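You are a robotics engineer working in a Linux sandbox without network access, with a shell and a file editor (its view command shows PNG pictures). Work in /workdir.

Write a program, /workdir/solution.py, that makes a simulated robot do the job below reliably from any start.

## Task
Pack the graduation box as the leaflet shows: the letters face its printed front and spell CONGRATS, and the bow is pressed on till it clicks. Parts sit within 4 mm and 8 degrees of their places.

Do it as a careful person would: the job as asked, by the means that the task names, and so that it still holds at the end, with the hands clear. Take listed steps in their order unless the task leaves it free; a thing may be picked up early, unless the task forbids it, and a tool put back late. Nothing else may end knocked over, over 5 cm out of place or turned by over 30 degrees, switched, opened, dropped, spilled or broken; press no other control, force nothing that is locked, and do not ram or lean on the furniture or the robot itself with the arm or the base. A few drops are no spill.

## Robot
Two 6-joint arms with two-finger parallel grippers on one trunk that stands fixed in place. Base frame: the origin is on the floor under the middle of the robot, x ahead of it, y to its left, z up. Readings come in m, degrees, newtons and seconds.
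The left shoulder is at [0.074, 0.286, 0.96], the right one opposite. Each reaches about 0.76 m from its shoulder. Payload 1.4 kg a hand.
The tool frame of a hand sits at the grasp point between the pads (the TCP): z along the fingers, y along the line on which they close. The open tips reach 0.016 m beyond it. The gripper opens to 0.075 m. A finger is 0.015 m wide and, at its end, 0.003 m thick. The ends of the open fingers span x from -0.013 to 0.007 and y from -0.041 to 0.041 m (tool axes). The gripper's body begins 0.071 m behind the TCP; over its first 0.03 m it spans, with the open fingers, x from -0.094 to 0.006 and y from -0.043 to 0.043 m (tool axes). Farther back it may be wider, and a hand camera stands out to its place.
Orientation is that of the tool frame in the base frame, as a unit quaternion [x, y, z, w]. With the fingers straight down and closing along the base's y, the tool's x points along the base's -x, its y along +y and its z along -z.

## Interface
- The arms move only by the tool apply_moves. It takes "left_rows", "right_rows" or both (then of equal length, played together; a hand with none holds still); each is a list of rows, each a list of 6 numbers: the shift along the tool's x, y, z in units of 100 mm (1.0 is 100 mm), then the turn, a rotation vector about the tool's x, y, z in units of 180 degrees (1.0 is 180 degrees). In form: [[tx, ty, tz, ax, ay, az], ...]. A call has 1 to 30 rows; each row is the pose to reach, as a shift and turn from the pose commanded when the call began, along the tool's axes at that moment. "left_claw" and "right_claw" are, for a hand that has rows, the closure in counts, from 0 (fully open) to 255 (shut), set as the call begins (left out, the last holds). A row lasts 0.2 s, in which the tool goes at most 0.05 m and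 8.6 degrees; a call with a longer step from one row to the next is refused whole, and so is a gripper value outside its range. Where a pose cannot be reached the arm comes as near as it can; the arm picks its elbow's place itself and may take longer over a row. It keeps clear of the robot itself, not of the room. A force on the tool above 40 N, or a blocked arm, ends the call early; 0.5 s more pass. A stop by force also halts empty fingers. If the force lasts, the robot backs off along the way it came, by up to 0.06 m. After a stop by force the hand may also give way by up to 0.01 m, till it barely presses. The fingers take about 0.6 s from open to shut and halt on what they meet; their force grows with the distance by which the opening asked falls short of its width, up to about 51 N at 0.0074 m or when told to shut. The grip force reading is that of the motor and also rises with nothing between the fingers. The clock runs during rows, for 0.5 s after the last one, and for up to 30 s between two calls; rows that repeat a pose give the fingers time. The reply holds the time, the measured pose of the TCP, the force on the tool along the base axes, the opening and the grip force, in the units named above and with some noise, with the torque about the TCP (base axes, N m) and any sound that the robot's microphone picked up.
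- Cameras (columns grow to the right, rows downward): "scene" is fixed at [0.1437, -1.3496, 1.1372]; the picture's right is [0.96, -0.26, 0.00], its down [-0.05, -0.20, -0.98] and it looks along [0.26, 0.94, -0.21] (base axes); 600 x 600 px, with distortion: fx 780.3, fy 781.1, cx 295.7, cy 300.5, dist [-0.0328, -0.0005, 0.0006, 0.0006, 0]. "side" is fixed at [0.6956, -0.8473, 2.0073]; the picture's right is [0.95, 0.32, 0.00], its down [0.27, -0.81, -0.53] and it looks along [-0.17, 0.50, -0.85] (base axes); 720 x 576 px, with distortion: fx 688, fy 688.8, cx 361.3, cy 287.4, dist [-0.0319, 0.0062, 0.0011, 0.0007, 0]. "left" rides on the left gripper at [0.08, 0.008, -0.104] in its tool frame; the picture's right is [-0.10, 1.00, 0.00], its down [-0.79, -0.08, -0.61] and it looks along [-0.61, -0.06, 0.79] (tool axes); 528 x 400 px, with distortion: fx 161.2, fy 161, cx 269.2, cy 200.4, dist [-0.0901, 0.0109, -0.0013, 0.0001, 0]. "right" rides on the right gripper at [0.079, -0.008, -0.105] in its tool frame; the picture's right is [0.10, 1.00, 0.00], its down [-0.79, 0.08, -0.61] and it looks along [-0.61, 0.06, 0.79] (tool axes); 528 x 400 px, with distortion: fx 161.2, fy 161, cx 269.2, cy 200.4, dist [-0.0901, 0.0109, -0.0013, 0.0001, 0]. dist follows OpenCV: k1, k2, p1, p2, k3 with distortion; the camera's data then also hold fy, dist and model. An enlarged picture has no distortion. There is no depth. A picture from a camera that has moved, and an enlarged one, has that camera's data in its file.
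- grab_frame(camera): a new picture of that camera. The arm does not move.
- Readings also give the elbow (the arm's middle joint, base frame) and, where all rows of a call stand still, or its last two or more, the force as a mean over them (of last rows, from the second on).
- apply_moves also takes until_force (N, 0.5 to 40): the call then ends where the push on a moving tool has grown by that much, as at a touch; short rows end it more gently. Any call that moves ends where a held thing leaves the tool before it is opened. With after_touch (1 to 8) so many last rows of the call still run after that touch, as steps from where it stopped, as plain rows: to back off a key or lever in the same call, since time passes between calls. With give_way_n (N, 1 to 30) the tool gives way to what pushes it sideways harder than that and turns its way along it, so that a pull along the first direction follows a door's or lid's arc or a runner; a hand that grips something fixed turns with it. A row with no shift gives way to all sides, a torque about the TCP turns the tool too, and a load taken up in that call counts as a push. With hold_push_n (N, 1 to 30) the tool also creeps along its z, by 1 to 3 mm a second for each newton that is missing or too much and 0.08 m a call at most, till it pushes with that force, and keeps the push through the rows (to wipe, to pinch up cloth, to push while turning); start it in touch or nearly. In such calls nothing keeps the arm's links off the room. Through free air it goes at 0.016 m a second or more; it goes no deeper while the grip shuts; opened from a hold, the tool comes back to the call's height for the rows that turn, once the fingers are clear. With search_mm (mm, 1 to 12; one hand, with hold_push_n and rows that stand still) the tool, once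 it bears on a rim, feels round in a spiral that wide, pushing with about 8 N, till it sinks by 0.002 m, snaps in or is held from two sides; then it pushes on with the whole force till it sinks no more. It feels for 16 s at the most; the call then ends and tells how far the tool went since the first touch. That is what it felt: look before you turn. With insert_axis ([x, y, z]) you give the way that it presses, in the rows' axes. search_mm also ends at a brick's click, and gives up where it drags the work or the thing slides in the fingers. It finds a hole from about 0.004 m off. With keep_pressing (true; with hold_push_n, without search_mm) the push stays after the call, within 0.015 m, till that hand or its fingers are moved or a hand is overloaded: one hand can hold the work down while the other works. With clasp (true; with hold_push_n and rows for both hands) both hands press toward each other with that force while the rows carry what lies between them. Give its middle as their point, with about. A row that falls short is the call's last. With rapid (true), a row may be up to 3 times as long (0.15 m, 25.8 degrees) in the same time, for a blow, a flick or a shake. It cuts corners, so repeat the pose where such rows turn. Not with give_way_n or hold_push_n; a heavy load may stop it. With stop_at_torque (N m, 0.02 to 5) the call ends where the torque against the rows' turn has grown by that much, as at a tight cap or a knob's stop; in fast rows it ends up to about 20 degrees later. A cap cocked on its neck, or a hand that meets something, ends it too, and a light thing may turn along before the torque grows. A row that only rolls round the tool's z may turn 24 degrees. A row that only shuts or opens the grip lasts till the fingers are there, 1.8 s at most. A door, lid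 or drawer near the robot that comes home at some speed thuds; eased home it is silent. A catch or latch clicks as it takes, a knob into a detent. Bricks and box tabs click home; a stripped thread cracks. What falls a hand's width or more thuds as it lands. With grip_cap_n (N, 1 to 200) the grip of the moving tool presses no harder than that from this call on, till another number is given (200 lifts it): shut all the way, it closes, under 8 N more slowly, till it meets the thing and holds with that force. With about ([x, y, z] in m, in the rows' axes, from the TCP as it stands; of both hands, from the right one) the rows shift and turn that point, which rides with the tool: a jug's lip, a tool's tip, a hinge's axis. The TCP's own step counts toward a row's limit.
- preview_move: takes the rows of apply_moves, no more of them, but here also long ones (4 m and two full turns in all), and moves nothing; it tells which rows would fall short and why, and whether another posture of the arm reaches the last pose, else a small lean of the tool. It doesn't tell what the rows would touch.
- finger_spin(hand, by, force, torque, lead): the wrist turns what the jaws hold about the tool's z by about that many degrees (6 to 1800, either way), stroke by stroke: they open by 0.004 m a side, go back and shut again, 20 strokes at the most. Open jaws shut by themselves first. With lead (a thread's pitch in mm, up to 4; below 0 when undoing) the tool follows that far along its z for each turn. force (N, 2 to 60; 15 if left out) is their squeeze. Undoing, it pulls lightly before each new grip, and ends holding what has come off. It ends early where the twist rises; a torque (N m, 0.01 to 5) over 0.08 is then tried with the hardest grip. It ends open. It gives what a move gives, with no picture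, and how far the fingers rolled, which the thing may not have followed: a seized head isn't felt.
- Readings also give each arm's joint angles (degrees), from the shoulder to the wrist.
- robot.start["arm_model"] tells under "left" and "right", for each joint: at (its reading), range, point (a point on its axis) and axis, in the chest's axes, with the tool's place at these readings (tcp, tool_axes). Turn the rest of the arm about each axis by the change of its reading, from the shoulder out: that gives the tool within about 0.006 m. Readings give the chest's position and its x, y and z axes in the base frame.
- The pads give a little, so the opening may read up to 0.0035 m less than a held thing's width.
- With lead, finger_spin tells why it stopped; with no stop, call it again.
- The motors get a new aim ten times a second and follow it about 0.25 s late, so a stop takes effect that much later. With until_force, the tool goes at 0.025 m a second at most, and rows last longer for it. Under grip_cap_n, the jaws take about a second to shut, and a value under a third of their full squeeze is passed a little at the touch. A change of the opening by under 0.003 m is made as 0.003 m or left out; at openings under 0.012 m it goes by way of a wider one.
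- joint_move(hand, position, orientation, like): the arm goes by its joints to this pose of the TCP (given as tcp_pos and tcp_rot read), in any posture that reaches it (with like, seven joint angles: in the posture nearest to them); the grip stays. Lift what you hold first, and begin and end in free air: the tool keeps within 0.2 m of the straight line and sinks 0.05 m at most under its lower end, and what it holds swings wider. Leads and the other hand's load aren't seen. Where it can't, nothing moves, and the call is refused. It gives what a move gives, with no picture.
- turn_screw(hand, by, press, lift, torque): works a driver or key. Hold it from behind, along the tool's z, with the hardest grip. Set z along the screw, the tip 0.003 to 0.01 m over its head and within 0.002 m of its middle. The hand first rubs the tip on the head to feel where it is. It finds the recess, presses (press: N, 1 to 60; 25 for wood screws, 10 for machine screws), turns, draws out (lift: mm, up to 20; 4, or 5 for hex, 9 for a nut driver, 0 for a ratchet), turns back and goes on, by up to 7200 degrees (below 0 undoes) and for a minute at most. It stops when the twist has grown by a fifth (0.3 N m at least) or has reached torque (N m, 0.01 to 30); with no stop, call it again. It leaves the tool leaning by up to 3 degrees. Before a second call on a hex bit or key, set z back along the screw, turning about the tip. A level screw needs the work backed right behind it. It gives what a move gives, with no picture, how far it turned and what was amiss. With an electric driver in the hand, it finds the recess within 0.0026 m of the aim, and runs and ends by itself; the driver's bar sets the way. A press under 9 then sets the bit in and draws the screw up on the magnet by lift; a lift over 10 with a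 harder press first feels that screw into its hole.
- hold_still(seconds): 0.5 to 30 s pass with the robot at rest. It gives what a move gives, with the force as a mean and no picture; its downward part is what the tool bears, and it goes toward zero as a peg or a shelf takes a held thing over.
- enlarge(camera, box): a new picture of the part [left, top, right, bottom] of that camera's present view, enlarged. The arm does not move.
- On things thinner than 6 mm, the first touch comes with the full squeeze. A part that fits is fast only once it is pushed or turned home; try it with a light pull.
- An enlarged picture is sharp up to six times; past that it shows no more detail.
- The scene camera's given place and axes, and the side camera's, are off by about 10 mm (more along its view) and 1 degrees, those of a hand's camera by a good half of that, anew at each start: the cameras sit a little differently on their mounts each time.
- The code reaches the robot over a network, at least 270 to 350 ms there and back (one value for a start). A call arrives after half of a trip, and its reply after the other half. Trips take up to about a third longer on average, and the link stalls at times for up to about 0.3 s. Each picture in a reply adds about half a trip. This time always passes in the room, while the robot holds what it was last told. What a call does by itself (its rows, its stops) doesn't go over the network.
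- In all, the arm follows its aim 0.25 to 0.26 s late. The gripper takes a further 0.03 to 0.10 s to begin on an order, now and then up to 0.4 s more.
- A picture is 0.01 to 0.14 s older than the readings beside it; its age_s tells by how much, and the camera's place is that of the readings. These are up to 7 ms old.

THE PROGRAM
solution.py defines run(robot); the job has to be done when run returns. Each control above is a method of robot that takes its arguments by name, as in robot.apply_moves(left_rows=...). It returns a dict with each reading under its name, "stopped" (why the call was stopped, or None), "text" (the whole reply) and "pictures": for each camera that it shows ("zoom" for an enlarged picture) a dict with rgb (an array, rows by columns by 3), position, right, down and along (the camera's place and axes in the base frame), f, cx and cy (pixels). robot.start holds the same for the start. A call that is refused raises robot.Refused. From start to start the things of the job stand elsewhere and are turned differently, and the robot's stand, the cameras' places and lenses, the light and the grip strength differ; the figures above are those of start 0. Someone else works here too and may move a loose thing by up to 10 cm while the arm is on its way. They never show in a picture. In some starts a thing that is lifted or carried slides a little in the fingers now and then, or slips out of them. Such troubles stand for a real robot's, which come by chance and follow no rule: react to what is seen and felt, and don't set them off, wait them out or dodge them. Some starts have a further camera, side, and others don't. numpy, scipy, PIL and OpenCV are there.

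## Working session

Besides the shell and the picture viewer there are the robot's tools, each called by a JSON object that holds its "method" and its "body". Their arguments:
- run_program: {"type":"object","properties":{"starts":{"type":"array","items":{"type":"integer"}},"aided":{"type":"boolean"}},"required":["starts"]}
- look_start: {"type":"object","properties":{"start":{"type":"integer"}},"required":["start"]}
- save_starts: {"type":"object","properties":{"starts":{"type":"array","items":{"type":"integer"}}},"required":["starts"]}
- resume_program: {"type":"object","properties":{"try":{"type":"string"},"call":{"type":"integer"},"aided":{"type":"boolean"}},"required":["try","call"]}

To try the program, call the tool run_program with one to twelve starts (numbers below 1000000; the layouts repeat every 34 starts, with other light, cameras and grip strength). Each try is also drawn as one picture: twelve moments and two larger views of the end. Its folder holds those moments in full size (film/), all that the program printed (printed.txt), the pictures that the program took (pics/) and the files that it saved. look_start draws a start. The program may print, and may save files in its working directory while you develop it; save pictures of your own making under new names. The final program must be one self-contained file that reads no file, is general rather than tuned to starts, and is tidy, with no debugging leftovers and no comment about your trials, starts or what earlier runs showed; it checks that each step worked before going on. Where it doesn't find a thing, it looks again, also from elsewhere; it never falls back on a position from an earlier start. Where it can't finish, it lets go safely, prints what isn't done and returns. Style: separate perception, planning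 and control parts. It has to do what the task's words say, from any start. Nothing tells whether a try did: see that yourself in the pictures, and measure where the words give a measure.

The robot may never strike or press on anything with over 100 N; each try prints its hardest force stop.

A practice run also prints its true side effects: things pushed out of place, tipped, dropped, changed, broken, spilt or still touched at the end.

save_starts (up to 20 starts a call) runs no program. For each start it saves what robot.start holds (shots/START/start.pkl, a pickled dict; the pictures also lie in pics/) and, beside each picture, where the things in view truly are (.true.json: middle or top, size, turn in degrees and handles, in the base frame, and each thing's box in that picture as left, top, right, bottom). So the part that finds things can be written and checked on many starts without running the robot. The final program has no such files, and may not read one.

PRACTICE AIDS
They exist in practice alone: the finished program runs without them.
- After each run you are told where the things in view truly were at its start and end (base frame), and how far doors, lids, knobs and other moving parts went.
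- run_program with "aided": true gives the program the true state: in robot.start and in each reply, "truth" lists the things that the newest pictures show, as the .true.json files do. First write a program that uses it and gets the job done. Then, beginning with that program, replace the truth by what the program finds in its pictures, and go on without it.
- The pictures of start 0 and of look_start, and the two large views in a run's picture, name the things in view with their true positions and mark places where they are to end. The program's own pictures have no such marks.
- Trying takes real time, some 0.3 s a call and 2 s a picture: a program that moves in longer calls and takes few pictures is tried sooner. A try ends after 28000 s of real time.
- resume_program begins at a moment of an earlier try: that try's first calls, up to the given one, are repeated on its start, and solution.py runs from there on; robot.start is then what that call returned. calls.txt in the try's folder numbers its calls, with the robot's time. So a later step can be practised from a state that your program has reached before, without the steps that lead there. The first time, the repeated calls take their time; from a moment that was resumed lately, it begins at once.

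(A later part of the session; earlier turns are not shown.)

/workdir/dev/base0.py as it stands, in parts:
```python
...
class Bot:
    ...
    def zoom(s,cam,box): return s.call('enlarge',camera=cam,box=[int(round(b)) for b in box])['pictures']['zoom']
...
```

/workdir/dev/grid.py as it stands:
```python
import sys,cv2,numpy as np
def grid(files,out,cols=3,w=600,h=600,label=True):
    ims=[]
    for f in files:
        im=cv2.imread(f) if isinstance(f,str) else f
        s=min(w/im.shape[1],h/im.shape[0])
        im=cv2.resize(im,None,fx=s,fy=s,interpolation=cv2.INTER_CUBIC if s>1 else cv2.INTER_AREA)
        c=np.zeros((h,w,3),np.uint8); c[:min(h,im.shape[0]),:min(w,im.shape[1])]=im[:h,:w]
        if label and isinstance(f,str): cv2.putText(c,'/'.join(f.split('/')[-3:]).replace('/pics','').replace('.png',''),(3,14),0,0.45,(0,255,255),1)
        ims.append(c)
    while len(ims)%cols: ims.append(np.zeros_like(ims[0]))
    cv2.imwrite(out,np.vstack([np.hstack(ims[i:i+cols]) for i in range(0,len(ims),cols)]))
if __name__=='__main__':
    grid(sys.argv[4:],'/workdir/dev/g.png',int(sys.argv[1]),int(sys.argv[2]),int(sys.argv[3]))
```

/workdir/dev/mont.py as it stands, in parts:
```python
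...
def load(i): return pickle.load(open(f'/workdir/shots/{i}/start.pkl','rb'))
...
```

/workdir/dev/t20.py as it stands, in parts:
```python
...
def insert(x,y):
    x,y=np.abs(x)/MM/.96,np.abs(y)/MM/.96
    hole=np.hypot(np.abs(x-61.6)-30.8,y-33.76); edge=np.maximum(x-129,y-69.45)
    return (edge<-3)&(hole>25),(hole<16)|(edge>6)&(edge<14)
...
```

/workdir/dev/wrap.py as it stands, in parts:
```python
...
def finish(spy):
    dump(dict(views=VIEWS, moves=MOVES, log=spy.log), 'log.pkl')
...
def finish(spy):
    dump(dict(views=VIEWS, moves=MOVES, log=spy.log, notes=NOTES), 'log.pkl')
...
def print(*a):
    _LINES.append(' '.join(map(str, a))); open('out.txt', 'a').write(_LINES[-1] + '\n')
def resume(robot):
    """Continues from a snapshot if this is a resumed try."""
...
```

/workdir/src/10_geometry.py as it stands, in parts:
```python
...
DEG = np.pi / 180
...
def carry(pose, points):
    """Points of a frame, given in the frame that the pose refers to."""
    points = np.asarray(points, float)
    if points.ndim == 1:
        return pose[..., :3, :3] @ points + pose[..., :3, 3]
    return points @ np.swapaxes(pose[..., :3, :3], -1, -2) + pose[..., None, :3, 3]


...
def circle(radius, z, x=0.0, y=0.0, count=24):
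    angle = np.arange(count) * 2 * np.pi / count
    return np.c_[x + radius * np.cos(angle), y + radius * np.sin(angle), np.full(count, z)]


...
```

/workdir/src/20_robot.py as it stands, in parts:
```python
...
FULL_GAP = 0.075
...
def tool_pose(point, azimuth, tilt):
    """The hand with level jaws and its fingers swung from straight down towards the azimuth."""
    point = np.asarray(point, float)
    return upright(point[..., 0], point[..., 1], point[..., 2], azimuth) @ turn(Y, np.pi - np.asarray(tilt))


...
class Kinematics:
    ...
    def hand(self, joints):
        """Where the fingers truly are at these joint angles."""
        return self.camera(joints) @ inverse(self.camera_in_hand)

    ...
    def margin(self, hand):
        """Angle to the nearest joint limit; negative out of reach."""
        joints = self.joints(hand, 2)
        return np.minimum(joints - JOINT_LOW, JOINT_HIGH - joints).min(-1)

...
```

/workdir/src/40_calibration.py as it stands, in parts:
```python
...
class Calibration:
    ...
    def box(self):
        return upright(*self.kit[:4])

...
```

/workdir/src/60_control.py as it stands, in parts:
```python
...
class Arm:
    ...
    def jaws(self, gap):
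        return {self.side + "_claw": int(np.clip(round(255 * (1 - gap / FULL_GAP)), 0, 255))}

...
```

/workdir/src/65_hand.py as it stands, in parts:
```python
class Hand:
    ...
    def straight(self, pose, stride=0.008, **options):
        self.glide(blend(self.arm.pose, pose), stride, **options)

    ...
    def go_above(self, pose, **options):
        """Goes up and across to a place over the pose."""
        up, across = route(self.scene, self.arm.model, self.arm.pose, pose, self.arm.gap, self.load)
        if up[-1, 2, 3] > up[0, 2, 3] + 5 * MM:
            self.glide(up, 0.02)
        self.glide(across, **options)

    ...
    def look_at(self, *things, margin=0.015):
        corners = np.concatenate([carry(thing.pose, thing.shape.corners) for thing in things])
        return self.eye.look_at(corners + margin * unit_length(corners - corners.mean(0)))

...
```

```bash
cd /workdir && cat src/65_hand.py src/70_job.py dev/wrap.py dev/x7.py dev/x8.py build.sh
```

```text
class Hand:
    """Takes things and puts them down with one arm, guided by its camera."""

    def __init__(self, arm, eye, planner):
        self.arm, self.eye, self.planner, self.scene = arm, eye, planner, planner.scene
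        self.load = self.hold = self.usual_hold = None

    def moved(self, stopped=None):
        thing = self.load
        if thing:
            thing.pose = self.arm.pose @ self.hold
            if self.arm.gap < 0.2 * thing.shape.grip.width * MM:
                self.load, self.arm.weight = None, 0.0
                raise Lost(thing)
        if stopped:
            raise Trouble(stopped)

    def glide(self, poses, stride=0.03, **options):
        self.moved(self.arm.glide(poses, stride, **options))

    def straight(self, pose, stride=0.008, **options):
        self.glide(blend(self.arm.pose, pose), stride, **options)

    def rise(self, height=HOVER):
        self.straight(shift(z=height) @ self.arm.pose, 0.01)

    def go_above(self, pose, **options):
        """Goes up and across to a place over the pose."""
        up, across = route(self.scene, self.arm.model, self.arm.pose, pose, self.arm.gap, self.load)
        if up[-1, 2, 3] > up[0, 2, 3] + 5 * MM:
            self.glide(up, 0.02)
        self.glide(across, **options)

    def park(self):
        self.go_above(radial_pose(self.arm.model, *PARKING))
        self.arm.anchor()

    def look_at(self, *things, margin=0.015):
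        corners = np.concatenate([carry(thing.pose, thing.shape.corners) for thing in things])
        return self.eye.look_at(corners + margin * unit_length(corners - corners.mean(0)))

    def locate(self, thing, reach, view=None):
        view = view or self.look_at(thing, margin=0.01 + reach)
        fit = self.scene.measure(thing, [view], reach)
        note("locate", thing, [view], fit)
        if fit.points < 30:
            return
        if fit.support < thing.shape.least_support or apart(fit.pose, thing.pose) > 2 * reach:
            raise Lost(thing)
        self.scene.move(thing, upright(*origin(fit.pose), heading(fit.pose)))

    def search(self, thing):
        """Looks for a thing round its last place, from one spot after another."""
        views = []
        for x, y in SEARCH:
            spot = np.r_[origin(thing.pose)[:2] + [x, y], self.scene.table]
            pose = overview_pose(self.arm.model, spot, 0.32)
            self.go_above(pose, **self.arm.jaws(FULL_GAP))
            views.append(self.eye.look_at(spot + circle(0.12 + thing.shape.radius, 0)))
            if self.scene.find_again(thing, views):
                return
        raise Trouble(f"the {thing.name} was not found again")

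    def track(self, thing, target, reach):
        """Looks at the thing. Returns the hand's target, moved as the thing turned out to have moved."""
        before = thing.pose
        self.locate(thing, reach)
        is_round = thing.shape.symmetry > 2
        return (shift(*origin(thing.pose) - origin(before)) if is_round else thing.pose @ inverse(before)) @ target

    def reach_for(self, thing, target, gap):
        """Comes down to a target at the thing, looking at the thing on the way. Returns the target as last seen."""
        self.go_above(shift(z=HOVER) @ target, **self.arm.jaws(gap))
        target = self.track(thing, target, 14 * MM)
        self.straight(shift(z=HOVER) @ target, 0.015)
        target = self.track(thing, target, 8 * MM)
        self.straight(shift(z=0.4 * HOVER) @ target)
        self.straight(target)
        note("down", thing, target, self.arm)
        self.arm.rest()
        return self.track(thing, target, 6 * MM)

    def take(self, thing, grasp):
        arm = self.arm
        target = self.reach_for(thing, thing.pose @ grasp, opening(thing.shape))
        arm.grip(thing.shape.grip.force)
        note("gripped", thing, target, arm)
        centring = shift(y=-carry(inverse(arm.pose) @ target, PAD)[1])
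        self.load, self.hold = thing, centring @ inverse(arm.pose) @ thing.pose
        self.usual_hold = self.hold
        self.moved()
        thing.base, arm.weight = None, thing.shape.grip.weight

    def check_hold(self):
        thing = self.load
        view = self.look_at(thing, margin=0.02)
        thing.pose = view.hand @ self.usual_hold
        fit, has_slid = self.scene.measure_held(thing, view)
        note("hold", thing, [view], fit)
        if fit.support > 0.8 * thing.shape.least_support:
            self.hold = inverse(view.hand) @ fit.pose
            if has_slid:
                self.usual_hold = self.hold
        self.moved()

    def line_up(self, seat):
        """Brings the load just above its seat. Returns its attitude there, or None if the arm cannot give it one."""
        thing, attitude = self.load, None
        for attempt in range(5):
            if attempt < 2:
                attitude = self.planner.attitude(self.arm.side, thing, self.hold, seat.pose)
                if attitude is None:
                    return None
            over = shift(z=seat.depth + 6 * MM)
            if attempt == 0:
                self.go_above(shift(z=0.02) @ over @ seat.pose @ attitude @ inverse(self.hold))
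            else:
                if attempt > 1:
                    self.straight(shift(z=0.02) @ over @ seat.pose @ attitude @ inverse(self.hold))
                self.straight(over @ seat.pose @ attitude @ inverse(self.hold))
                note("hover", thing, over @ seat.pose @ attitude @ inverse(self.hold), self.arm)
                self.arm.rest()
            self.check_hold()
            if seat.base.shape:
                self.locate(seat.base, 6 * MM if attempt else 14 * MM)
            rim = thing.shape.footprint * thing.shape.snug
            miss = carry(thing.pose, rim) - carry(over @ seat.pose @ attitude, rim)
            note("miss", thing, miss, None)
            if attempt and (length(miss[:, :2]).max() < 2.2 * MM or not seat.base.shape):
                break
        return attitude

    def put(self, seat):
        """Sets the load into its seat. Returns whether it went in."""
        thing = self.load
        for _ in range(3):
            attitude = self.line_up(seat)
            if attitude is None:
                break
            self.straight(seat.pose @ attitude @ inverse(self.hold), free=False)
            note("seated", thing, seat.pose @ attitude @ inverse(self.hold), self.arm)
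            self.arm.rest()
            self.check_hold()
            if thing.pose[2, 3] - seat.pose[2, 3] < 0.45 * seat.depth and lean(thing.pose) < 12 * DEG:
                self.release(seat.pose[2, 3], seat.base if seat.base.shape else None)
                return True
            self.rise(0.02)
        return False

    def release(self, level, base=None):
        thing = self.load
        if self.arm.weight:
            self.arm.bear(0)
        self.arm.open_to(letting_go(thing.shape))
        self.load, thing.level, thing.base = None, level, base
        thing.pose = upright(*origin(thing.pose)[:2], level, heading(thing.pose))
        self.rise()
        self.locate(thing, 7 * MM)

    def drag(self, thing, grasp, goal):
        self.take(thing, grasp)
        self.glide(slide(thing.pose, goal, 12) @ inverse(self.hold), 0.01, free=False)
        self.arm.rest()
        self.release(thing.level)

    def tow(self, thing, path, end):
        self.glide(self.reach_for(thing, path[0], 0) @ inverse(path[0]) @ path, 0.008, free=False)
        thing.pose = end
        self.straight(shift(*0.01 * unit_length(origin(path[0]) - origin(path[-1]))) @ self.arm.pose)
        self.rise()
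        self.search(thing)


# ======================================================================================
# The job
# ======================================================================================

class Job:
    def __init__(self, robot):
        self.robot, self.active = robot, None
        self.arms = {side: Arm(robot, side) for side in ("left", "right")}
        self.eyes = {side: Eye(robot, arm) for side, arm in self.arms.items()}

    def park(self, arm):
        arm.travel(radial_pose(arm.model, *PARKING), **arm.jaws(FULL_GAP))

    def calibrate(self):
        for arm in self.arms.values():
            self.park(arm)
        calibration = Calibration({side: arm.model for side, arm in self.arms.items()}, self.arms["left"].model.base[2] - 0.22)
        self.views, box_views = [], []
        for side, arm in self.arms.items():
            eye = self.eyes[side]
            for x, y in FIRST_LOOKS:
                arm.travel(overview_pose(arm.model, origin(calibration.box) + [x, y, 0]))
                if calibration.sight(side, eye.look()):
                    break
            else:
                raise Trouble("the box was not found")
            target, fingers = origin(calibration.box), []
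            for index, pose in enumerate(viewing_poses(arm.model, target, target[2], 11)):
                arm.travel(pose, **arm.jaws((FULL_GAP, 0.03, 0.05)[index % 3]))
                view = eye.look_at(carry(calibration.box, rectangle(0.18, 0.12, 0)))
                if calibration.sight(side, view):
                    box_views.append(view)
                if index % 2:
                    fingers.append(eye.look(Eye.FINGERS))
            calibration.sight_fingers(side, fingers)
            arm.anchor()
            for x, y in SURVEY[side]:
                spot = np.array([target[0] + x, y, target[2]])
                arm.travel(overview_pose(arm.model, spot), **arm.jaws(FULL_GAP))
                self.views.append(eye.look_at(spot + circle(0.23, 0)))
            self.park(arm)
        self.calibration = calibration
        for view in self.views + box_views:
            view.locate()
        box, shape = calibration.box, Box(calibration.scale)
        box = max((box, box @ turn(Z, np.pi)), key=lambda pose: np.median(shape.print_seen(box_views, pose) or [0.04]))
        self.scene = Scene(self.views, box, calibration.scale, self.robot.start["chest position"])
        self.planner = Planner(self.scene, calibration.models)
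        self.hands = {side: Hand(self.arms[side], self.eyes[side], self.planner) for side in self.arms}

    def hand(self, side):
        """That hand, once the other has made room."""
        if self.active not in (None, side):
            self.hands[self.active].park()
        self.active = side
        return self.hands[side]

    def seat(self, base, x, y, z, depth):
        unit = base.shape.unit
        return Seat(base, np.array([x, y, z]) * unit, depth * unit, self.scene.box)

    def persist(self, step, *arguments):
        """Repeats a step till it says that it is done, looking again for whatever it has lost."""
        for _ in range(8):
            try:
                if step(*arguments):
                    return
            except Lost as lost:
                note("lost", lost.thing, None, None)
                free = [side for side, hand in self.hands.items() if not hand.load]
                self.hand(min(free, key=lambda side: length(self.arms[side].model.base - lost.thing.middle))).search(lost.thing)
        raise Trouble("a step kept failing")

    def transfer(self, thing, move, seat):
        hand = self.hand(move.side)
        note("move", thing, move, None)
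        hand.take(thing, move.grasp)
        hand.rise()
        self.unload(hand, seat)

    def unload(self, hand, seat):
        """Puts the hand's load into the seat or, failing that, on the table."""
        if not hand.put(seat) and not any(hand.put(Seat.on_table(place)) for place in self.planner.free_places(hand.load)):
            raise Trouble(f"the {hand.load.name} could not be put down")

    def bring(self, thing, seat):
        """One move towards having the thing in its seat. Returns whether it is there."""
        for side, hand in self.hands.items():
            if hand.load:
                self.unload(self.hand(side), seat)
        if seat.holds(thing):
            return True
        move = self.planner.transfer(thing, seat.pose)
        place, first, cost = self.planner.stopover(thing, seat.pose) if move.cost > 10 else (None, None, np.inf)
        if thing is self.scene.insert and min(cost, move.cost) > 16:
            side, path, end = self.planner.tow(thing, seat.pose)
            self.hand(side).tow(thing, path, end)
        elif cost + 2 < move.cost:
            self.transfer(thing, first, Seat.on_table(place))
        elif np.isfinite(move.cost):
            self.transfer(thing, move, seat)
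        else:
            raise Trouble(f"the {thing.name} is out of reach")
        note("result", thing, seat, None)
        return seat.holds(thing)

    def draw_box(self, goal):
        """One move towards having the box at the goal. Returns whether it is there."""
        box = self.scene.box
        if apart(box.pose, goal) < 0.015 and abs(wrap(heading(box.pose) - heading(goal))) < 6 * DEG:
            return True
        for thing in self.planner.in_the_way(box, goal):
            place, move, _ = self.planner.stopover(thing, None, self.planner.swept(box, goal))
            if not move:
                raise Trouble(f"the {thing.name} is in the way")
            self.transfer(thing, move, Seat.on_table(place))
        move = self.planner.drag(box, goal)
        note("move", box, move, None)
        if not np.isfinite(move.cost):
            raise Trouble("the box is out of reach")
        self.hand(move.side).drag(box, move.grasp, goal)
        return False

    def pack(self):
        scene, box, cakes = self.scene, self.scene.box, []
        if not scene.insert.base:
            self.persist(self.draw_box, self.planner.packing_places()[0][0])
        self.persist(self.bring, scene.insert, self.seat(box, 0, 0, Box.FLOOR, 20))
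        for (x, y), flavour in zip(SLOTS, FLAVOURS):
            seat = self.seat(box, x, y, Box.FLOOR, 13)
            choice = [cake for cake in scene.cakes if cake.name.startswith(flavour) and cake not in cakes]
            cakes.append(min(choice, key=lambda cake: 0 if seat.holds(cake) else self.planner.transfer(cake, seat.pose).cost))
            self.persist(self.bring, cakes[-1], seat)
        for pick, cake in zip(scene.picks, cakes):
            self.persist(self.bring, pick, self.seat(cake, 0, 0, Cake.HOLE_FLOOR, 20))
        self.persist(self.bring, scene.lid, self.seat(box, 0, 0, Box.FLOOR, 22))
        self.persist(self.bring, scene.bow, self.seat(scene.lid, 0, 0, Lid.TOP + 4, 12))


# ---------------- development wrapper ----------------
import pickle as _pk, time as _time, copy as _copy
class Spy:
    def __init__(s, robot):
        s._r = robot; s.start = robot.start; s.Refused = robot.Refused; s.n = 0; s.log = []
    def __getattr__(s, name):
        if name.startswith('__'): raise AttributeError(name)
        def call(**kw):
            s.n += 1
            r = getattr(s._r, name)(**kw)
            e = {k: v for k, v in r.items() if k != 'pictures'}
            if r.get('pictures'): e['cam'] = {k: v for k, v in r['pictures']['zoom'].items() if k != 'rgb'}
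            s.log.append((s.n, name, kw, e))
            extra = [l for l in r['text'].split('\n') if not l.startswith(('clock', 'left', 'right', 'chest'))] if name != 'enlarge' else []
            if r.get('stopped') or extra: print('  [%d] STOPPED %s %s' % (s.n, r['stopped'], extra)); _b.print('[%d] %s' % (s.n, str(r['stopped'] or extra)[:90]), end='; ')
            return r
        return call
class _P(_pk.Pickler):
    def persistent_id(s, o): return 'robot' if isinstance(o, Spy) else None
    def reducer_override(s, o):
        if isinstance(o, type) and o.__name__ in globals() and globals()[o.__name__] is o and o.__module__ == Spy.__module__:
            return eval, ("__import__('builtins')._G['%s']" % o.__name__,)
        if isinstance(o, View):
            d = dict(o.__dict__); d['rgb'] = None; d['colours'] = {}
            return object.__new__, (View,), d
        return NotImplemented
import builtins as _b; _b._G = globals()
def dump(o, name):
    with open(name, 'wb') as f: _P(f).dump(o)
def undump(name, robot=None):
    u = type('U', (_pk.Unpickler,), dict(persistent_load=lambda s, p: robot))(open(name, 'rb')); return u.load()
VIEWS = []
_look = Eye.look
def _look2(self, box=Eye.WIDE):
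    v = _look(self, box); v.call = self.robot.n; v.side = self.arm.side; v.white = (np.median(self.tints, 0) * self.level).astype(np.float32)
    c = _copy.copy(v); c.rgb = None; c.colours = {}; VIEWS.append(c); return v
Eye.look = _look2
MOVES = []
_follow = Arm.follow
def _follow2(self, path, free=True, **o):
    q0 = self.joints; r = _follow(self, path, free, **o)
    MOVES.append(dict(call=self.robot.n, side=self.side, q0=q0, goal=np.array(path[-1]), q=self.joints, cmd=self.command, free=free, stopped=r)); return r
Arm.follow = _follow2
def finish(spy):
    dump(dict(views=VIEWS, moves=MOVES, log=spy.log), 'log.pkl')
NOTES = []
def _truth(spy, thing):
    col = dict(zip(LETTERS, 'red orange yellow green teal blue purple pink'.split()))
    nm = col[thing.name[-1]] + ' letter' if thing.name.startswith('pick') else thing.name.replace(' cake', ' bite')
    T = [t for t in spy.log[-1][3].get('truth', []) if nm in t['name']]
    return min(T, key=lambda t: length(np.array(t['centre']) - thing.middle)) if T else None
def note(kind, thing, a, b):
    spy = _b._SPY; f = lambda v: ' '.join('%5.1f' % x for x in v)
    if isinstance(b, Fit):
        d = unscrew(b.pose @ inverse(thing.pose)); d[:3] = origin(b.pose) - origin(thing.pose)
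        t = _truth(spy, thing); e = ''
        if t: e = ' | truth ' + f((carry(b.pose, [0, 0, (t['foot_top_z'][1] - t['foot_top_z'][0]) / 2]) - t['centre']) / MM) + ' yaw %.1f' % (wrap(heading(b.pose) - t['yaw'] * DEG - np.pi / 2, np.pi / 4 if 'cake' in thing.name else np.pi) / DEG)
        NOTES.append(dict(kind=kind, name=thing.name, shape=thing.shape, before=thing.pose.copy(), fit=b, calls=[v.call for v in a], truth=t, blockers=[(o.shape, o.pose.copy()) for o in _b._JOB.scene.others(thing)]))
        print('[%d] %-7s %-10s sup %.2f n %3d d %s | %s%s' % (spy.n, kind, thing.name[:10], b.support, b.points, f(d[:3] / MM), f(d[3:] / DEG), e))
    elif kind == 'miss': print('[%d] miss    %-10s max %.1f z %s' % (spy.n, thing.name[:10], length(a[:, :2]).max() / MM, f([a[:, 2].min() / MM, a[:, 2].max() / MM]))); NOTES.append(dict(kind=kind, name=thing.name, call=spy.n, miss=a))
    elif kind == 'lost': print('[%d] LOST %s' % (spy.n, thing.name)); _b.print('[%d] lost %s' % (spy.n, thing.name), end='; ')
    elif kind == 'move': print('==', thing.name, a.side, 'tilt %d cost %.1f' % (round((np.pi - lean(a.grasp)) / DEG), a.cost))
    elif kind == 'result':
        m = inverse(a.pose) @ thing.pose; print('[%d] result  %-10s %s yaw %.1f %s' % (spy.n, thing.name[:10], f(origin(m) / MM), wrap(heading(m), np.pi) / DEG, a.holds(thing))); snapshot(spy, _b._JOB)
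    else:
        p = PAD; az = b.model.azimuth(origin(a)); d = turn(Z, -az)[:3, :3] @ (carry(b.pose, p) - carry(a, p)); r = turn(Z, -az)[:3, :3] @ unscrew(b.pose @ inverse(a))[3:]
        NOTES.append(dict(kind=kind, name=thing.name, d=d, r=r, call=spy.n, joints=b.joints, gap=b.gap))
        print('[%d] %-7s %-10s err %s | %s gap %.1f grip %.1f F %s J3 %d' % (spy.n, kind, thing.name[:10], f(d / MM), f(r / DEG), b.gap / MM, b.reply[b.side + '_gripper_force'], f(b.reply[b.side + '_force']), b.joints[2] / DEG))
def finish(spy):
    dump(dict(views=VIEWS, moves=MOVES, log=spy.log, notes=NOTES), 'log.pkl')
def snapshot(spy, job):
    dump(job, 'job%d.pkl' % spy.n)
_LINES = []
def print(*a):
    _LINES.append(' '.join(map(str, a))); open('out.txt', 'a').write(_LINES[-1] + '\n')
def resume(robot):
    """Continues from a snapshot if this is a resumed try."""
    spy = _b._SPY = Spy(robot); np.set_printoptions(precision=1, suppress=True, linewidth=170)
    if robot.start['clock'] > 1:
        import io, base64, zlib
        u = type('U', (_pk.Unpickler,), dict(persistent_load=lambda s, p: spy))(io.BytesIO(zlib.decompress(base64.b85decode(SNAP)))); job = u.load(); spy.n = SNAP_N
        for arm in job.arms.values(): arm.note(robot.start); arm.__dict__.setdefault('weight', 0.0)
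        _b._JOB = job
        for t in job.scene.things: t.shape.__init__(t.shape.unit / MM, *([t.name[-1], t.shape.colour] if isinstance(t.shape, Pick) else []))
    else:
        job = _b._JOB = Job(spy); job.calibrate(); snapshot(spy, job)
    return spy, job
def run(robot):
    import traceback
    try: spy, job = resume(robot); job.pack()
    except Trouble as e: _b.print('TROUBLE', e)
    except Exception as e: print(traceback.format_exc()); _b.print('CRASH', repr(e)[:100])
    finally: finish(_b._SPY)
def run(robot):
    import traceback
    try:
        spy, job = resume(robot); scene = job.scene; box = scene.box; box.shape.veil()
        job.persist(job.bring, scene.lid, job.seat(box, 0, 0, Box.FLOOR, 22))
        job.bring(scene.bow, job.seat(scene.lid, 0, 0, Lid.TOP + 4, 12))
        side, pose = job.planner.pressing(scene.bow); h = job.hand(side); a = h.arm
        pose = h.reach_for(scene.bow, pose, 0); q0 = a.joints; print(side, 'tilt', (np.pi - lean(pose)) / DEG)
        for f in (2, 4, 8, 12, 16, 20, 25, 30, 15, 0):
            s = a.bear(-f, 3)
            print(f, s, 'tip', carry(inverse(scene.lid.pose) @ a.pose, TIP) / MM, 'dq', (a.joints - q0) / DEG, 'lead', (a.command - a.motors) / DEG, a.reply[side + '_force'], a.reply[side + '_moment'], [(k, v) for k, v in a.reply.items() if not k.startswith(('left', 'right', 'chest', 'text', 'truth', 'clock'))])
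        h.rise(); h.locate(scene.bow, 7 * MM); h.locate(scene.lid, 7 * MM); print(origin(inverse(scene.lid.pose) @ scene.bow.pose) / MM); h.park()
    except Trouble as e: _b.print('TROUBLE', e)
    except Exception as e: print(traceback.format_exc()); _b.print('CRASH', repr(e)[:100])
    finally: finish(_b._SPY); snapshot(_b._SPY, _b._JOB)
#!/bin/bash
# build.sh [experiment [snapshot.pkl]]: with an experiment file the development wrapper is added
cd /workdir
if [ -n "$1" ]; then cat src/[0-8]*.py dev/wrap.py dev/$1.py > solution.py; else cat src/*.py | grep -Ev '^\s*(if fit: )?note\(' > solution.py; fi
if [ -n "$2" ]; then python3 -c "
import sys,zlib,base64,re
f=sys.argv[1]; print('SNAP_N =',re.findall(r'job(\d+)',f)[0]); print('SNAP =',repr(base64.b85encode(zlib.compress(open(f,'rb').read())).decode()))" $2 >> solution.py; fi
python3 -m py_compile solution.py
```

```bash
cd /workdir && ls runs/035_start46 runs/035_start46/film && sed -n 1,60p runs/035_start46/out.txt && cat dev/ed.py dev/v.py dev/t56.py dev/off.py
```

```text
runs/035_start46:
calls.txt
film
film.png
job627.pkl
job656.pkl
job681.pkl
job705.pkl
job730.pkl
log.pkl
out.txt
pics
printed.txt
solution.py

runs/035_start46/film:
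00_1078s.png
01_1078s.png
02_1136s.png
03_1136s.png
04_1136s.png
05_1198s.png
06_1198s.png
07_1262s.png
08_1262s.png
09_1262s.png
10_1326s.png
11_1326s.png
== lid left tilt 28 cost 1.9
[589] locate  lid        sup 0.98 n 115 d   0.7   4.7   0.7 |  -0.3  -0.1   1.5
[591] locate  lid        sup 0.94 n 102 d  -1.8  -0.2   0.3 |  -0.2  -0.2  -0.2
[593] down    lid        err  -0.7   1.3   1.3 |   0.1   0.2  -0.0 gap 43.6 grip 0.6 F  -0.9   0.3   1.1 J3 80
[595] locate  lid        sup 0.96 n 100 d  -0.5   0.3   0.3 |  -0.1  -0.2  -0.2
[596] gripped lid        err   0.2   0.8   0.9 |   0.2   0.2  -0.0 gap 21.1 grip 16.3 F   0.6  -0.4   0.3 J3 80
[600] hold    lid        sup 0.86 n 102 d   0.3  -0.4   0.4 |  -0.4   0.2   0.1
[601] locate  box        sup 1.00 n 221 d   1.7  -0.3   1.9 |  -0.0   0.0  -0.1 | truth   2.4   2.6   2.4 yaw 88.9
[601] miss    lid        max 39.6 z 152.5 154.1
[602] hover   lid        err  -0.8  -1.3  -1.2 |  -0.0   0.3   0.0 gap 21.1 grip 16.3 F  -0.1   0.1  -0.3 J3 63
[604] hold    lid        sup 0.90 n 104 d   0.3  -0.1   0.6 |  -0.5   0.2  -0.2
[605] locate  box        sup 0.60 n 152 d  -0.5  -0.5  -2.8 |   0.3  -0.0   0.4 | truth   1.9   2.1  -0.4 yaw 89.2
[605] miss    lid        max 2.7 z   0.3   2.0
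[607] hover   lid        err   0.1   0.3  -0.2 |   0.0   0.2   0.1 gap 21.1 grip 16.1 F   1.5   0.2  -1.1 J3 63
[609] hold    lid        sup 0.90 n 107 d   0.3  -0.1   0.7 |  -0.5   0.2  -0.2
[610] locate  box        sup 0.58 n 158 d   2.3   0.0  -2.9 |   0.5   0.1   0.1 | truth   4.2   2.1  -3.3 yaw 89.4
[610] miss    lid        max 2.4 z   1.9   3.5
[612] hover   lid        err  -0.3   0.5  -0.6 |  -0.0   0.4   0.2 gap 21.1 grip 16.6 F   0.4  -0.5  -0.1 J3 63
[614] hold    lid        sup 0.86 n 102 d  -0.2  -0.6   0.7 |  -0.8   0.6  -0.6
[615] locate  box        sup 0.59 n 160 d   0.9  -0.8  -1.0 |   1.0  -0.0   0.5 | truth   5.1   1.1  -4.3 yaw 89.9
[615] miss    lid        max 3.7 z  -1.3   1.6
[617] hover   lid        err   0.2  -0.3  -0.4 |  -0.4  -0.0  -0.0 gap 21.5 grip 16.6 F   0.8  -0.4   2.6 J3 63
[619] hold    lid        sup 0.89 n 103 d  -1.9  -0.5   0.3 |  -0.5   1.6  -0.6
[620] locate  box        sup 0.87 n 155 d   1.9   1.8  -2.3 |  -0.1   0.2  -1.0 | truth   7.0   3.2  -6.6 yaw 88.9
[620] miss    lid        max 7.2 z  -0.7   3.1
[621] seated  lid        err  -1.6  -2.2  10.6 |  -1.0   0.4   0.4 gap 21.5 grip 16.4 F  -2.0   1.2   9.1 J3 68
[623] hold    lid        sup 0.92 n  97 d  -1.0  -0.7  -0.3 |  -0.8   1.4  -2.0
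[627] locate  lid        sup 0.72 n 100 d   0.6  -1.4   8.1 |  -0.2   0.1   1.0
[627] result  lid          2.9  -2.4   8.1 yaw 0.2 False
== lid right tilt 8 cost 0.1
[633] locate  lid        sup 0.66 n  86 d   1.0   4.4  -1.4 |   0.0  -0.1  -0.3
[635] locate  lid        sup 0.84 n  86 d  -1.7   0.5   2.4 |   0.3   0.3   0.3
[637] down    lid        err  -1.6  -1.0   1.2 |   0.0   0.4   0.2 gap 44.9 grip 0.5 F  -0.2  -0.1   2.4 J3 82
[639] locate  lid        sup 0.90 n  83 d  -0.4  -0.5   1.5 |   0.3   0.3   0.1
[640] gripped lid        err  -0.9  -0.3  -0.3 |  -0.2   0.5   0.0 gap 21.5 grip 16.1 F  -1.3   0.3   0.9 J3 81
[644] hold    lid        sup 0.93 n  76 d  -1.7  -0.7   0.6 |   0.1   1.6   0.4
[645] locate  box        sup 0.95 n 229 d  -4.3   0.4   8.3 |  -0.1  -0.1   0.0 | truth   1.7   2.6   1.7 yaw 88.9
[645] miss    lid        max 2.9 z  70.1  75.6
[646] hover   lid        err  -0.5  -0.4  -1.0 |  -0.0   0.4  -0.2 gap 21.5 grip 15.8 F  -0.1   0.4  -0.8 J3 80
[648] hold    lid        sup 0.95 n  77 d  -2.1  -0.8   0.9 |   0.1   1.6   0.4
[649] locate  box        sup 0.99 n 194 d  -0.8   0.4  -0.4 |  -0.0  -0.1   0.0 | truth   0.9   2.9   1.3 yaw 88.9
[649] miss    lid        max 1.1 z  -0.9   0.4
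[650] seated  lid        err   0.4  -0.5   3.7 |   0.3  -0.1   0.1 gap 21.5 grip 16.4 F  -0.3   0.0   4.5 J3 84
[652] hold    lid        sup 0.92 n  76 d  -2.0   0.5   0.8 |   1.0   1.6   0.1
[656] locate  lid        sup 0.83 n  83 d   0.2  -1.1   4.2 |   0.2   0.2  -0.2
[656] result  lid         -0.5   0.8   4.2 yaw -0.4 False
== lid right tilt 8 cost 0.1
[658] locate  lid        sup 0.83 n  77 d  -0.3   0.0   0.0 |   0.1   0.2  -0.0
[660] locate  lid        sup 0.77 n  78 d   0.3   0.2   0.1 |   0.1   0.2  -0.0
[662] down    lid        err   0.3  -0.8  -0.5 |  -0.2  -0.1  -0.0 gap 45.5 grip 0.1 F   0.6   0.8   0.9 J3 82
[664] locate  lid        sup 0.93 n  87 d  -0.3  -0.2   0.0 |   0.1   0.1   0.2
[665] gripped lid        err   1.1  -0.2  -0.5 |   0.3  -0.1  -0.3 gap 21.1 grip 15.8 F  -0.3  -0.1   0.4 J3 82
[669] hold    lid        sup 0.94 n  81 d  -1.5  -0.9  -0.4 |  -0.0   1.7   0.6
[670] locate  box        sup 0.74 n 229 d   1.0   0.1   0.2 |  -0.0  -0.0  -0.1 | truth   1.9   3.1   1.5 yaw 88.8
[670] miss    lid        max 5.3 z  75.0  81.1
[671] hover   lid        err  -1.0  -0.4  -2.6 |   0.1   0.2   0.1 gap 21.1 grip 16.0 F   0.8   0.0   1.3 J3 82
[673] hold    lid        sup 0.91 n  80 d  -2.0  -0.7  -0.3 |   0.0   1.8   0.8
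[674] locate  box        sup 0.99 n 193 d  -0.8   0.2  -0.4 |  -0.0  -0.1   0.1 | truth   1.2   3.3   1.1 yaw 89.0
[674] miss    lid        max 1.5 z  -2.5  -1.8
[675] seated  lid        err  -0.5  -0.4   4.2 |   0.1   0.1   0.1 gap 21.1 grip 15.9 F  -0.1  -1.4   1.3 J3 84

def sub(p, *pairs):
    p='/workdir/src/'+p if '/' not in p else p
    s=open(p).read()
    for a,b in pairs:
        assert s.count(a)==1, (p,a,s.count(a))
        s=s.replace(a,b)
    open(p,'w').write(s)
def cut(p,a,b,new):
    p='/workdir/src/'+p if '/' not in p else p
    s=open(p).read(); i=s.index(a); j=s.index(b,i+1) if b else len(s)
    open(p,'w').write(s[:i]+new+s[j:])
# v.py run start cols calls... : overlays of noted fits
from off import *
R=Run(int(sys.argv[1]),int(sys.argv[2])); ims=[]; cols=int(sys.argv[3]); up=1.2 if cols<4 else 0.9
for c in map(int,sys.argv[4:]):
    ns=[n for n in R.notes if 'calls' in n and n['calls'][-1]==c]
    v=R.view(c); ims.append(overlay(v,[(n['shape'],n['fit'].pose) for n in ns[-1:]],up))
show(ims,cols,int(528*up),int(400*up))
# redo the survey offline from a run's views
from off import *
def survey_views(R):
    calls=[c for c in sorted(R.views)]; L={e[0]:e for e in R.log}; an=[e[0] for e in R.log if e[1]=='joint_move'][:2]
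    cs=[c for a in an for c in [c for c in calls if c>a][:5]]
    vs=[R.view(c) for c in cs]
    for v in vs: v.locate()
    return vs,[t for t in L[cs[-1]][3]['truth'] if 'box' in t['name']][0]
if __name__=='__main__':
    R=Run(int(sys.argv[1]),int(sys.argv[2])); vs,t=survey_views(R); sc=t['size'][1]/.278 if t['size'][1]>.2 else t['size'][0]/.278
    S=object.__new__(Scene)
    try: S.__init__(vs,upright(*t['centre'][:2],t['foot_top_z'][0],t['yaw']*DEG),sc,[0,0,.96])
    except Trouble as e: print(e)
    for th in S.things: print(th.name,origin(th.pose),heading(th.pose)/DEG)
    clear=clear_of(S.things[:5],.012)
    for e in S.round_things(vs,lambda s:clear(s)&(depth_in(S.outline,s)>.01),30): print('%.2f %.2f'%e[:2],e[2],origin(e[3]))
# offline helpers: loads the current sources and a run's views
import glob,os,sys,numpy as np,cv2,copy,time
exec(''.join(open(f).read() for f in sorted(glob.glob('/workdir/src/[0-8]*.py')))+open('/workdir/dev/wrap.py').read())
sys.path.insert(0,'/workdir/dev')
from grid import grid
from tr import truth
np.set_printoptions(precision=3,suppress=True,linewidth=170)
def rundir(n,st): return '/workdir/runs/%03d_start%d'%(n,st)
class Run:
    def __init__(s,n,st):
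        s.d=rundir(n,st); s.st=st; L=undump(s.d+'/log.pkl'); s.views={v.call:v for v in L['views']}; s.moves=L['moves']; s.log=L['log']; s.notes=L.get('notes')
        s.files=sorted([f for f in glob.glob(s.d+'/pics/*_zoom.png')],key=lambda f:int(os.path.basename(f).split('_')[0]))
        s.files=dict(zip(sorted(s.views),s.files[-len(s.views):]))
        s.job=undump(s.d+'/job.pkl') if os.path.exists(s.d+'/job.pkl') else None
    def view(s,call,recal=False):
        v=copy.copy(s.views[call]); v.raw=cv2.imread(s.files[call])
        v.rgb=cv2.GaussianBlur(np.minimum(v.raw[...,::-1]/v.white,255/v.white.max()).astype(np.float32),(0,0),0.7); v.colours={}
        if recal: v.model=s.job.arms[v.side].model; v.locate()
        return v
def overlay(v,items,up=1.2,label=None):
    im=cv2.resize(v.raw,None,fx=up,fy=up,interpolation=cv2.INTER_CUBIC)
    for it in items:
        shape,pose=it[:2]; col=it[2] if len(it)>2 else (0,0,255)
        for p,n,c in (visible_contour(v,shape,pose,()) if hasattr(shape,'contour') else [(shape,0,0)]):
            for q in v.project(carry(pose,p))[0]:
                if abs(q).max()<3000: cv2.circle(im,tuple(np.round((q+0.5)*up*4-2).astype(int)),3,col,-1,cv2.LINE_AA,2)
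    cv2.putText(im,label or '%d %s'%(v.call,v.side),(3,14),0,0.5,(0,255,255),1)
    return im
def show(ims,cols=3,w=634,h=479): grid(ims,'/workdir/dev/g.png',cols,w,h)
SETS=sorted([(22,15),(22,17),(22,3),(22,14),(21,1),(21,7)]+[(24,i) for i in (0,2,4,5,6,8,9,10,11,12)],key=lambda x:x[1])
def survey(n,st):
    R=Run(n,st); return R,[R.view(v.call,True) for v in R.job.views],R.job.calibration
def survey(n,st):
    R=Run(n,st); f=sorted(glob.glob(R.d+'/job*.pkl'),key=os.path.getmtime)[0]; R.job=undump(f); return R,[R.view(v.call,True) for v in R.job.views],R.job.calibration
del print
```

View /workdir/runs/035_start46/film.png

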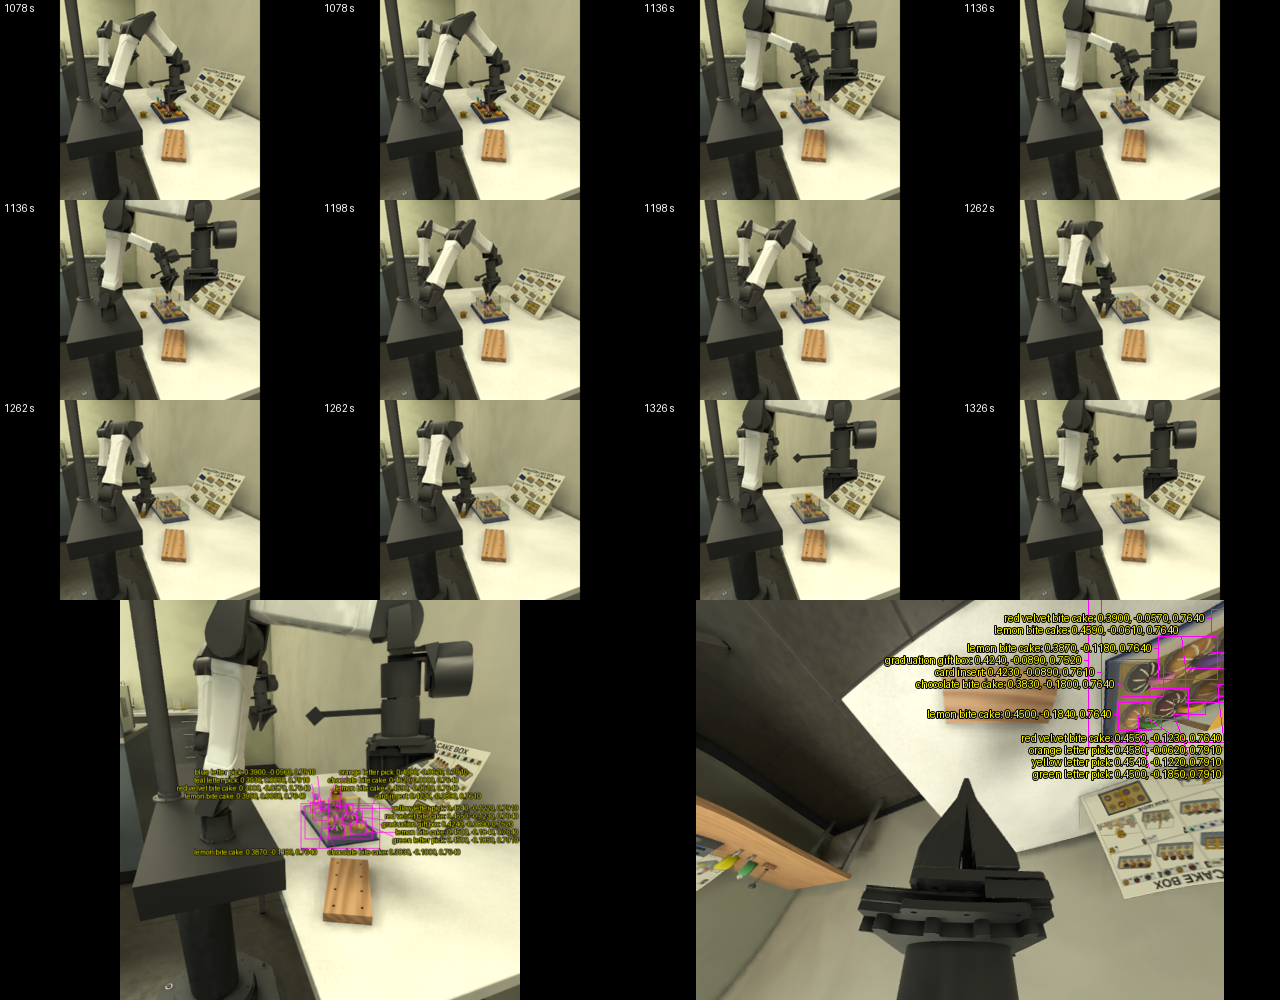

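```bash
cd /workdir && tail -3 runs/035_start46/calls.txt | cut -c1-150 && cat > dev/x9.py <<'E'
def run(robot):
    import traceback
    try:
        spy, job = resume(robot); scene = job.scene; box = scene.box
        spy.enlarge(camera='scene', box=[265, 270, 335, 340]); spy.enlarge(camera='scene', box=[295, 290, 395, 390])
        h = job.hand('right'); a = h.arm
        for p, az, tilt in (([0.12,-0.13,0.04], 0.3, 50), ([0.19,-0.05,0.03], 1.0, 50)):
            t = tool_pose(carry(box.pose, p), az, tilt * DEG); print(a.model.margin(t) / DEG)
            if a.model.margin(t) < 0: continue
            h.go_above(t, **a.jaws(FULL_GAP)); h.straight(t)
            h.eye.look_at(carry(box.pose, circle(0.04, 0.01, 0.11, -0.075)))
    except Exception as e: print(traceback.format_exc()); _b.print('CRASH', repr(e)[:100])
    finally: finish(_b._SPY)
E
./build.sh x9 runs/035_start46/job730.pkl
```

```text
728 1319.8 s apply_moves
729 1325.3 s apply_moves
730 1326.3 s joint_move
```

{"method": "resume_program", "body": {"try": "035_start46", "call": 730, "aided": true}}

```text
start 46: the program ran to its end; ended at 1344 s after 6 calls; force stops 0; side effects: none; picture: runs/036_start46/film.png
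truly, at the start (base frame, m): graduation gift box middle [0.423, -0.09, 0.752], turned -93.0 degrees; card insert middle [0.598, -0.406, 0.757], turned -8.0 degrees; chocolate bite cake middle [0.313, 0.147, 0.76], turned -104.0 degrees; lemon bite cake middle [0.283, 0.466, 0.76], turned 104.0 degrees; red velvet bite cake middle [0.226, -0.186, 0.76], turned 102.0 degrees; lemon bite cake middle [0.288, 0.065, 0.76], turned 174.0 degrees; lemon bite cake middle [0.242, 0.283, 0.76], turned 19.0 degrees; red velvet bite cake middle [0.276, 0.354, 0.76], turned -10.0 degrees; lemon bite cake middle [0.559, -0.056, 0.76], turned 84.0 degrees; chocolate bite cake middle [0.386, 0.393, 0.76], turned 8.0 degrees; red letter pick middle [0.266, -0.42, 0.772], turned -118.0 degrees; orange letter pick middle [0.289, -0.491, 0.772], turned -118.0 degrees; yellow letter pick middle [0.314, -0.329, 0.772], turned -118.0 degrees; green letter pick middle [0.338, -0.4, 0.772], turned -118.0 degrees; teal letter pick middle [0.242, -0.466, 0.772], turned -118.0 degrees; blue letter pick middle [0.362, -0.354, 0.772], turned -118.0 degrees
truly, at the end (base frame, m): graduation gift box middle [0.424, -0.089, 0.752], turned -93.0 degrees; card insert middle [0.423, -0.089, 0.761], turned 87.0 degrees; chocolate bite cake middle [0.383, -0.18, 0.764], turned -130.0 degrees; lemon bite cake middle [0.395, 0.005, 0.764], turned 16.0 degrees; red velvet bite cake middle [0.455, -0.123, 0.764], turned 64.0 degrees; lemon bite cake middle [0.459, -0.061, 0.764], turned 154.0 degrees; lemon bite cake middle [0.387, -0.118, 0.764], turned 82.0 degrees; red velvet bite cake middle [0.39, -0.057, 0.764], turned -104.0 degrees; lemon bite cake middle [0.45, -0.184, 0.764], turned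 94.0 degrees; chocolate bite cake middle [0.462, 0.0, 0.764], turned -67.0 degrees; red letter pick middle [0.46, 0.001, 0.791], turned -94.0 degrees; orange letter pick middle [0.458, -0.063, 0.791], turned -94.0 degrees; yellow letter pick middle [0.454, -0.121, 0.791], turned -94.0 degrees; green letter pick middle [0.45, -0.185, 0.791], turned -93.0 degrees; teal letter pick middle [0.393, 0.004, 0.791], turned -93.0 degrees; blue letter pick middle [0.39, -0.056, 0.791], turned -93.0 degrees
```

```bash
cd /workdir && cat runs/036_start46/out.txt; ls runs/036_start46/pics | tail -4; python3 -c "
import sys,glob,cv2; sys.path.insert(0,'dev')
from grid import grid
fs=sorted(glob.glob('runs/036_start46/pics/*zoom.png'))[-3:]
grid([cv2.imread(f) for f in fs],'dev/g.png',3,560,560)"
```

```text
-12.728401222679345
18.023537722055313
793_zoom.json
793_zoom.png
798_zoom.json
798_zoom.png
```

View /workdir/dev/g.png

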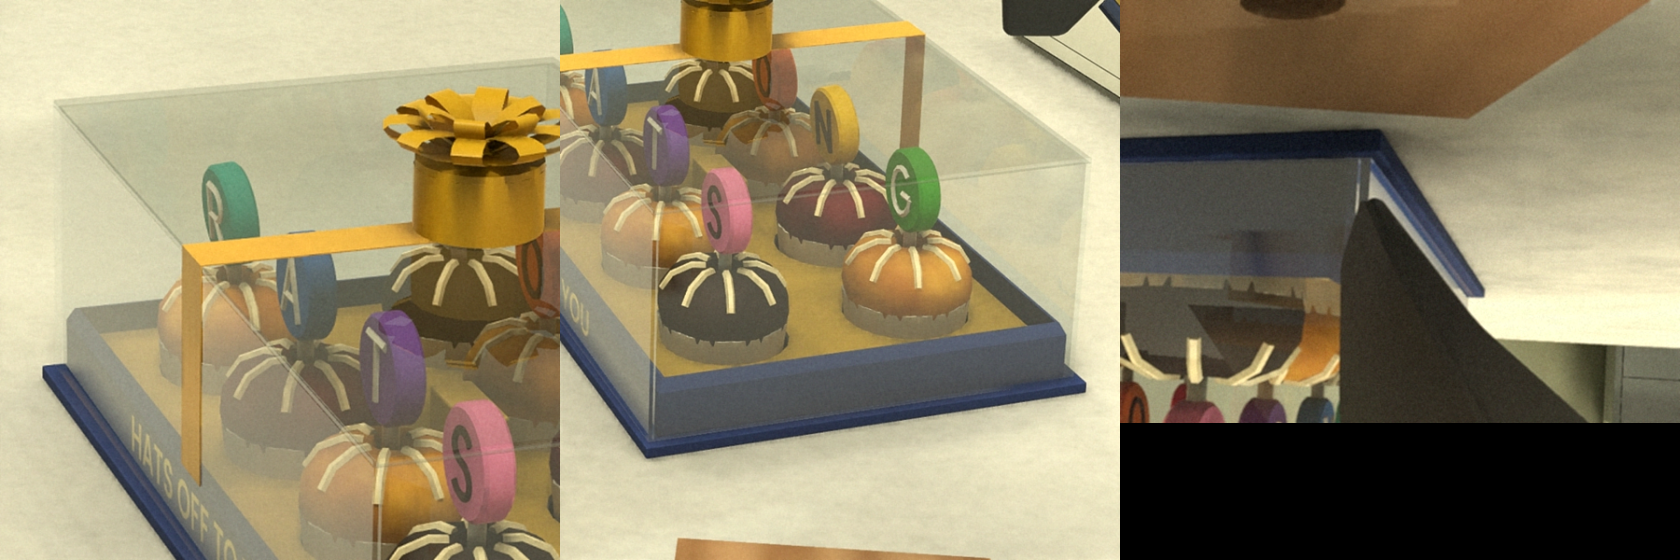

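```bash
cd /workdir && python3 -c "
import cv2
a=cv2.imread('start0/pics/000_side.png'); cv2.imwrite('dev/g.png',cv2.resize(a[100:420,150:600],None,fx=2.6,fy=2.6,interpolation=cv2.INTER_CUBIC))"; ls start0/pics shots/0/pics | head -30; python3 -c "
import json
t=json.load(open('/workdir/shots/0/pics/000_side.true.json')); print(type(t), t.keys() if isinstance(t,dict) else ''); L=t if isinstance(t,list) else list(t.values())[0]; print(L[0]); print(L[2]); print(L[-1])"
```

```text
shots/0/pics:
000_left.json
000_left.png
000_left.true.json
000_right.json
000_right.png
000_right.true.json
000_scene.json
000_scene.png
000_scene.true.json
000_side.json
000_side.png
000_side.true.json

start0/pics:
000_left.json
000_left.png
000_right.json
000_right.png
000_scene.json
000_scene.png
000_side.json
000_side.png
<class 'dict'> dict_keys(['time_s', 'things'])Traceback (most recent call last):
  File "<string>", line 3, in <module>
    t=json.load(open('/workdir/shots/0/pics/000_side.true.json')); print(type(t), t.keys() if isinstance(t,dict) else ''); L=t if isinstance(t,list) else list(t.values())[0]; print(L[0]); print(L[2]); print(L[-1])
                                                                                                                                                                                     ~^^^
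TypeError: 'float' object is not subscriptable
```

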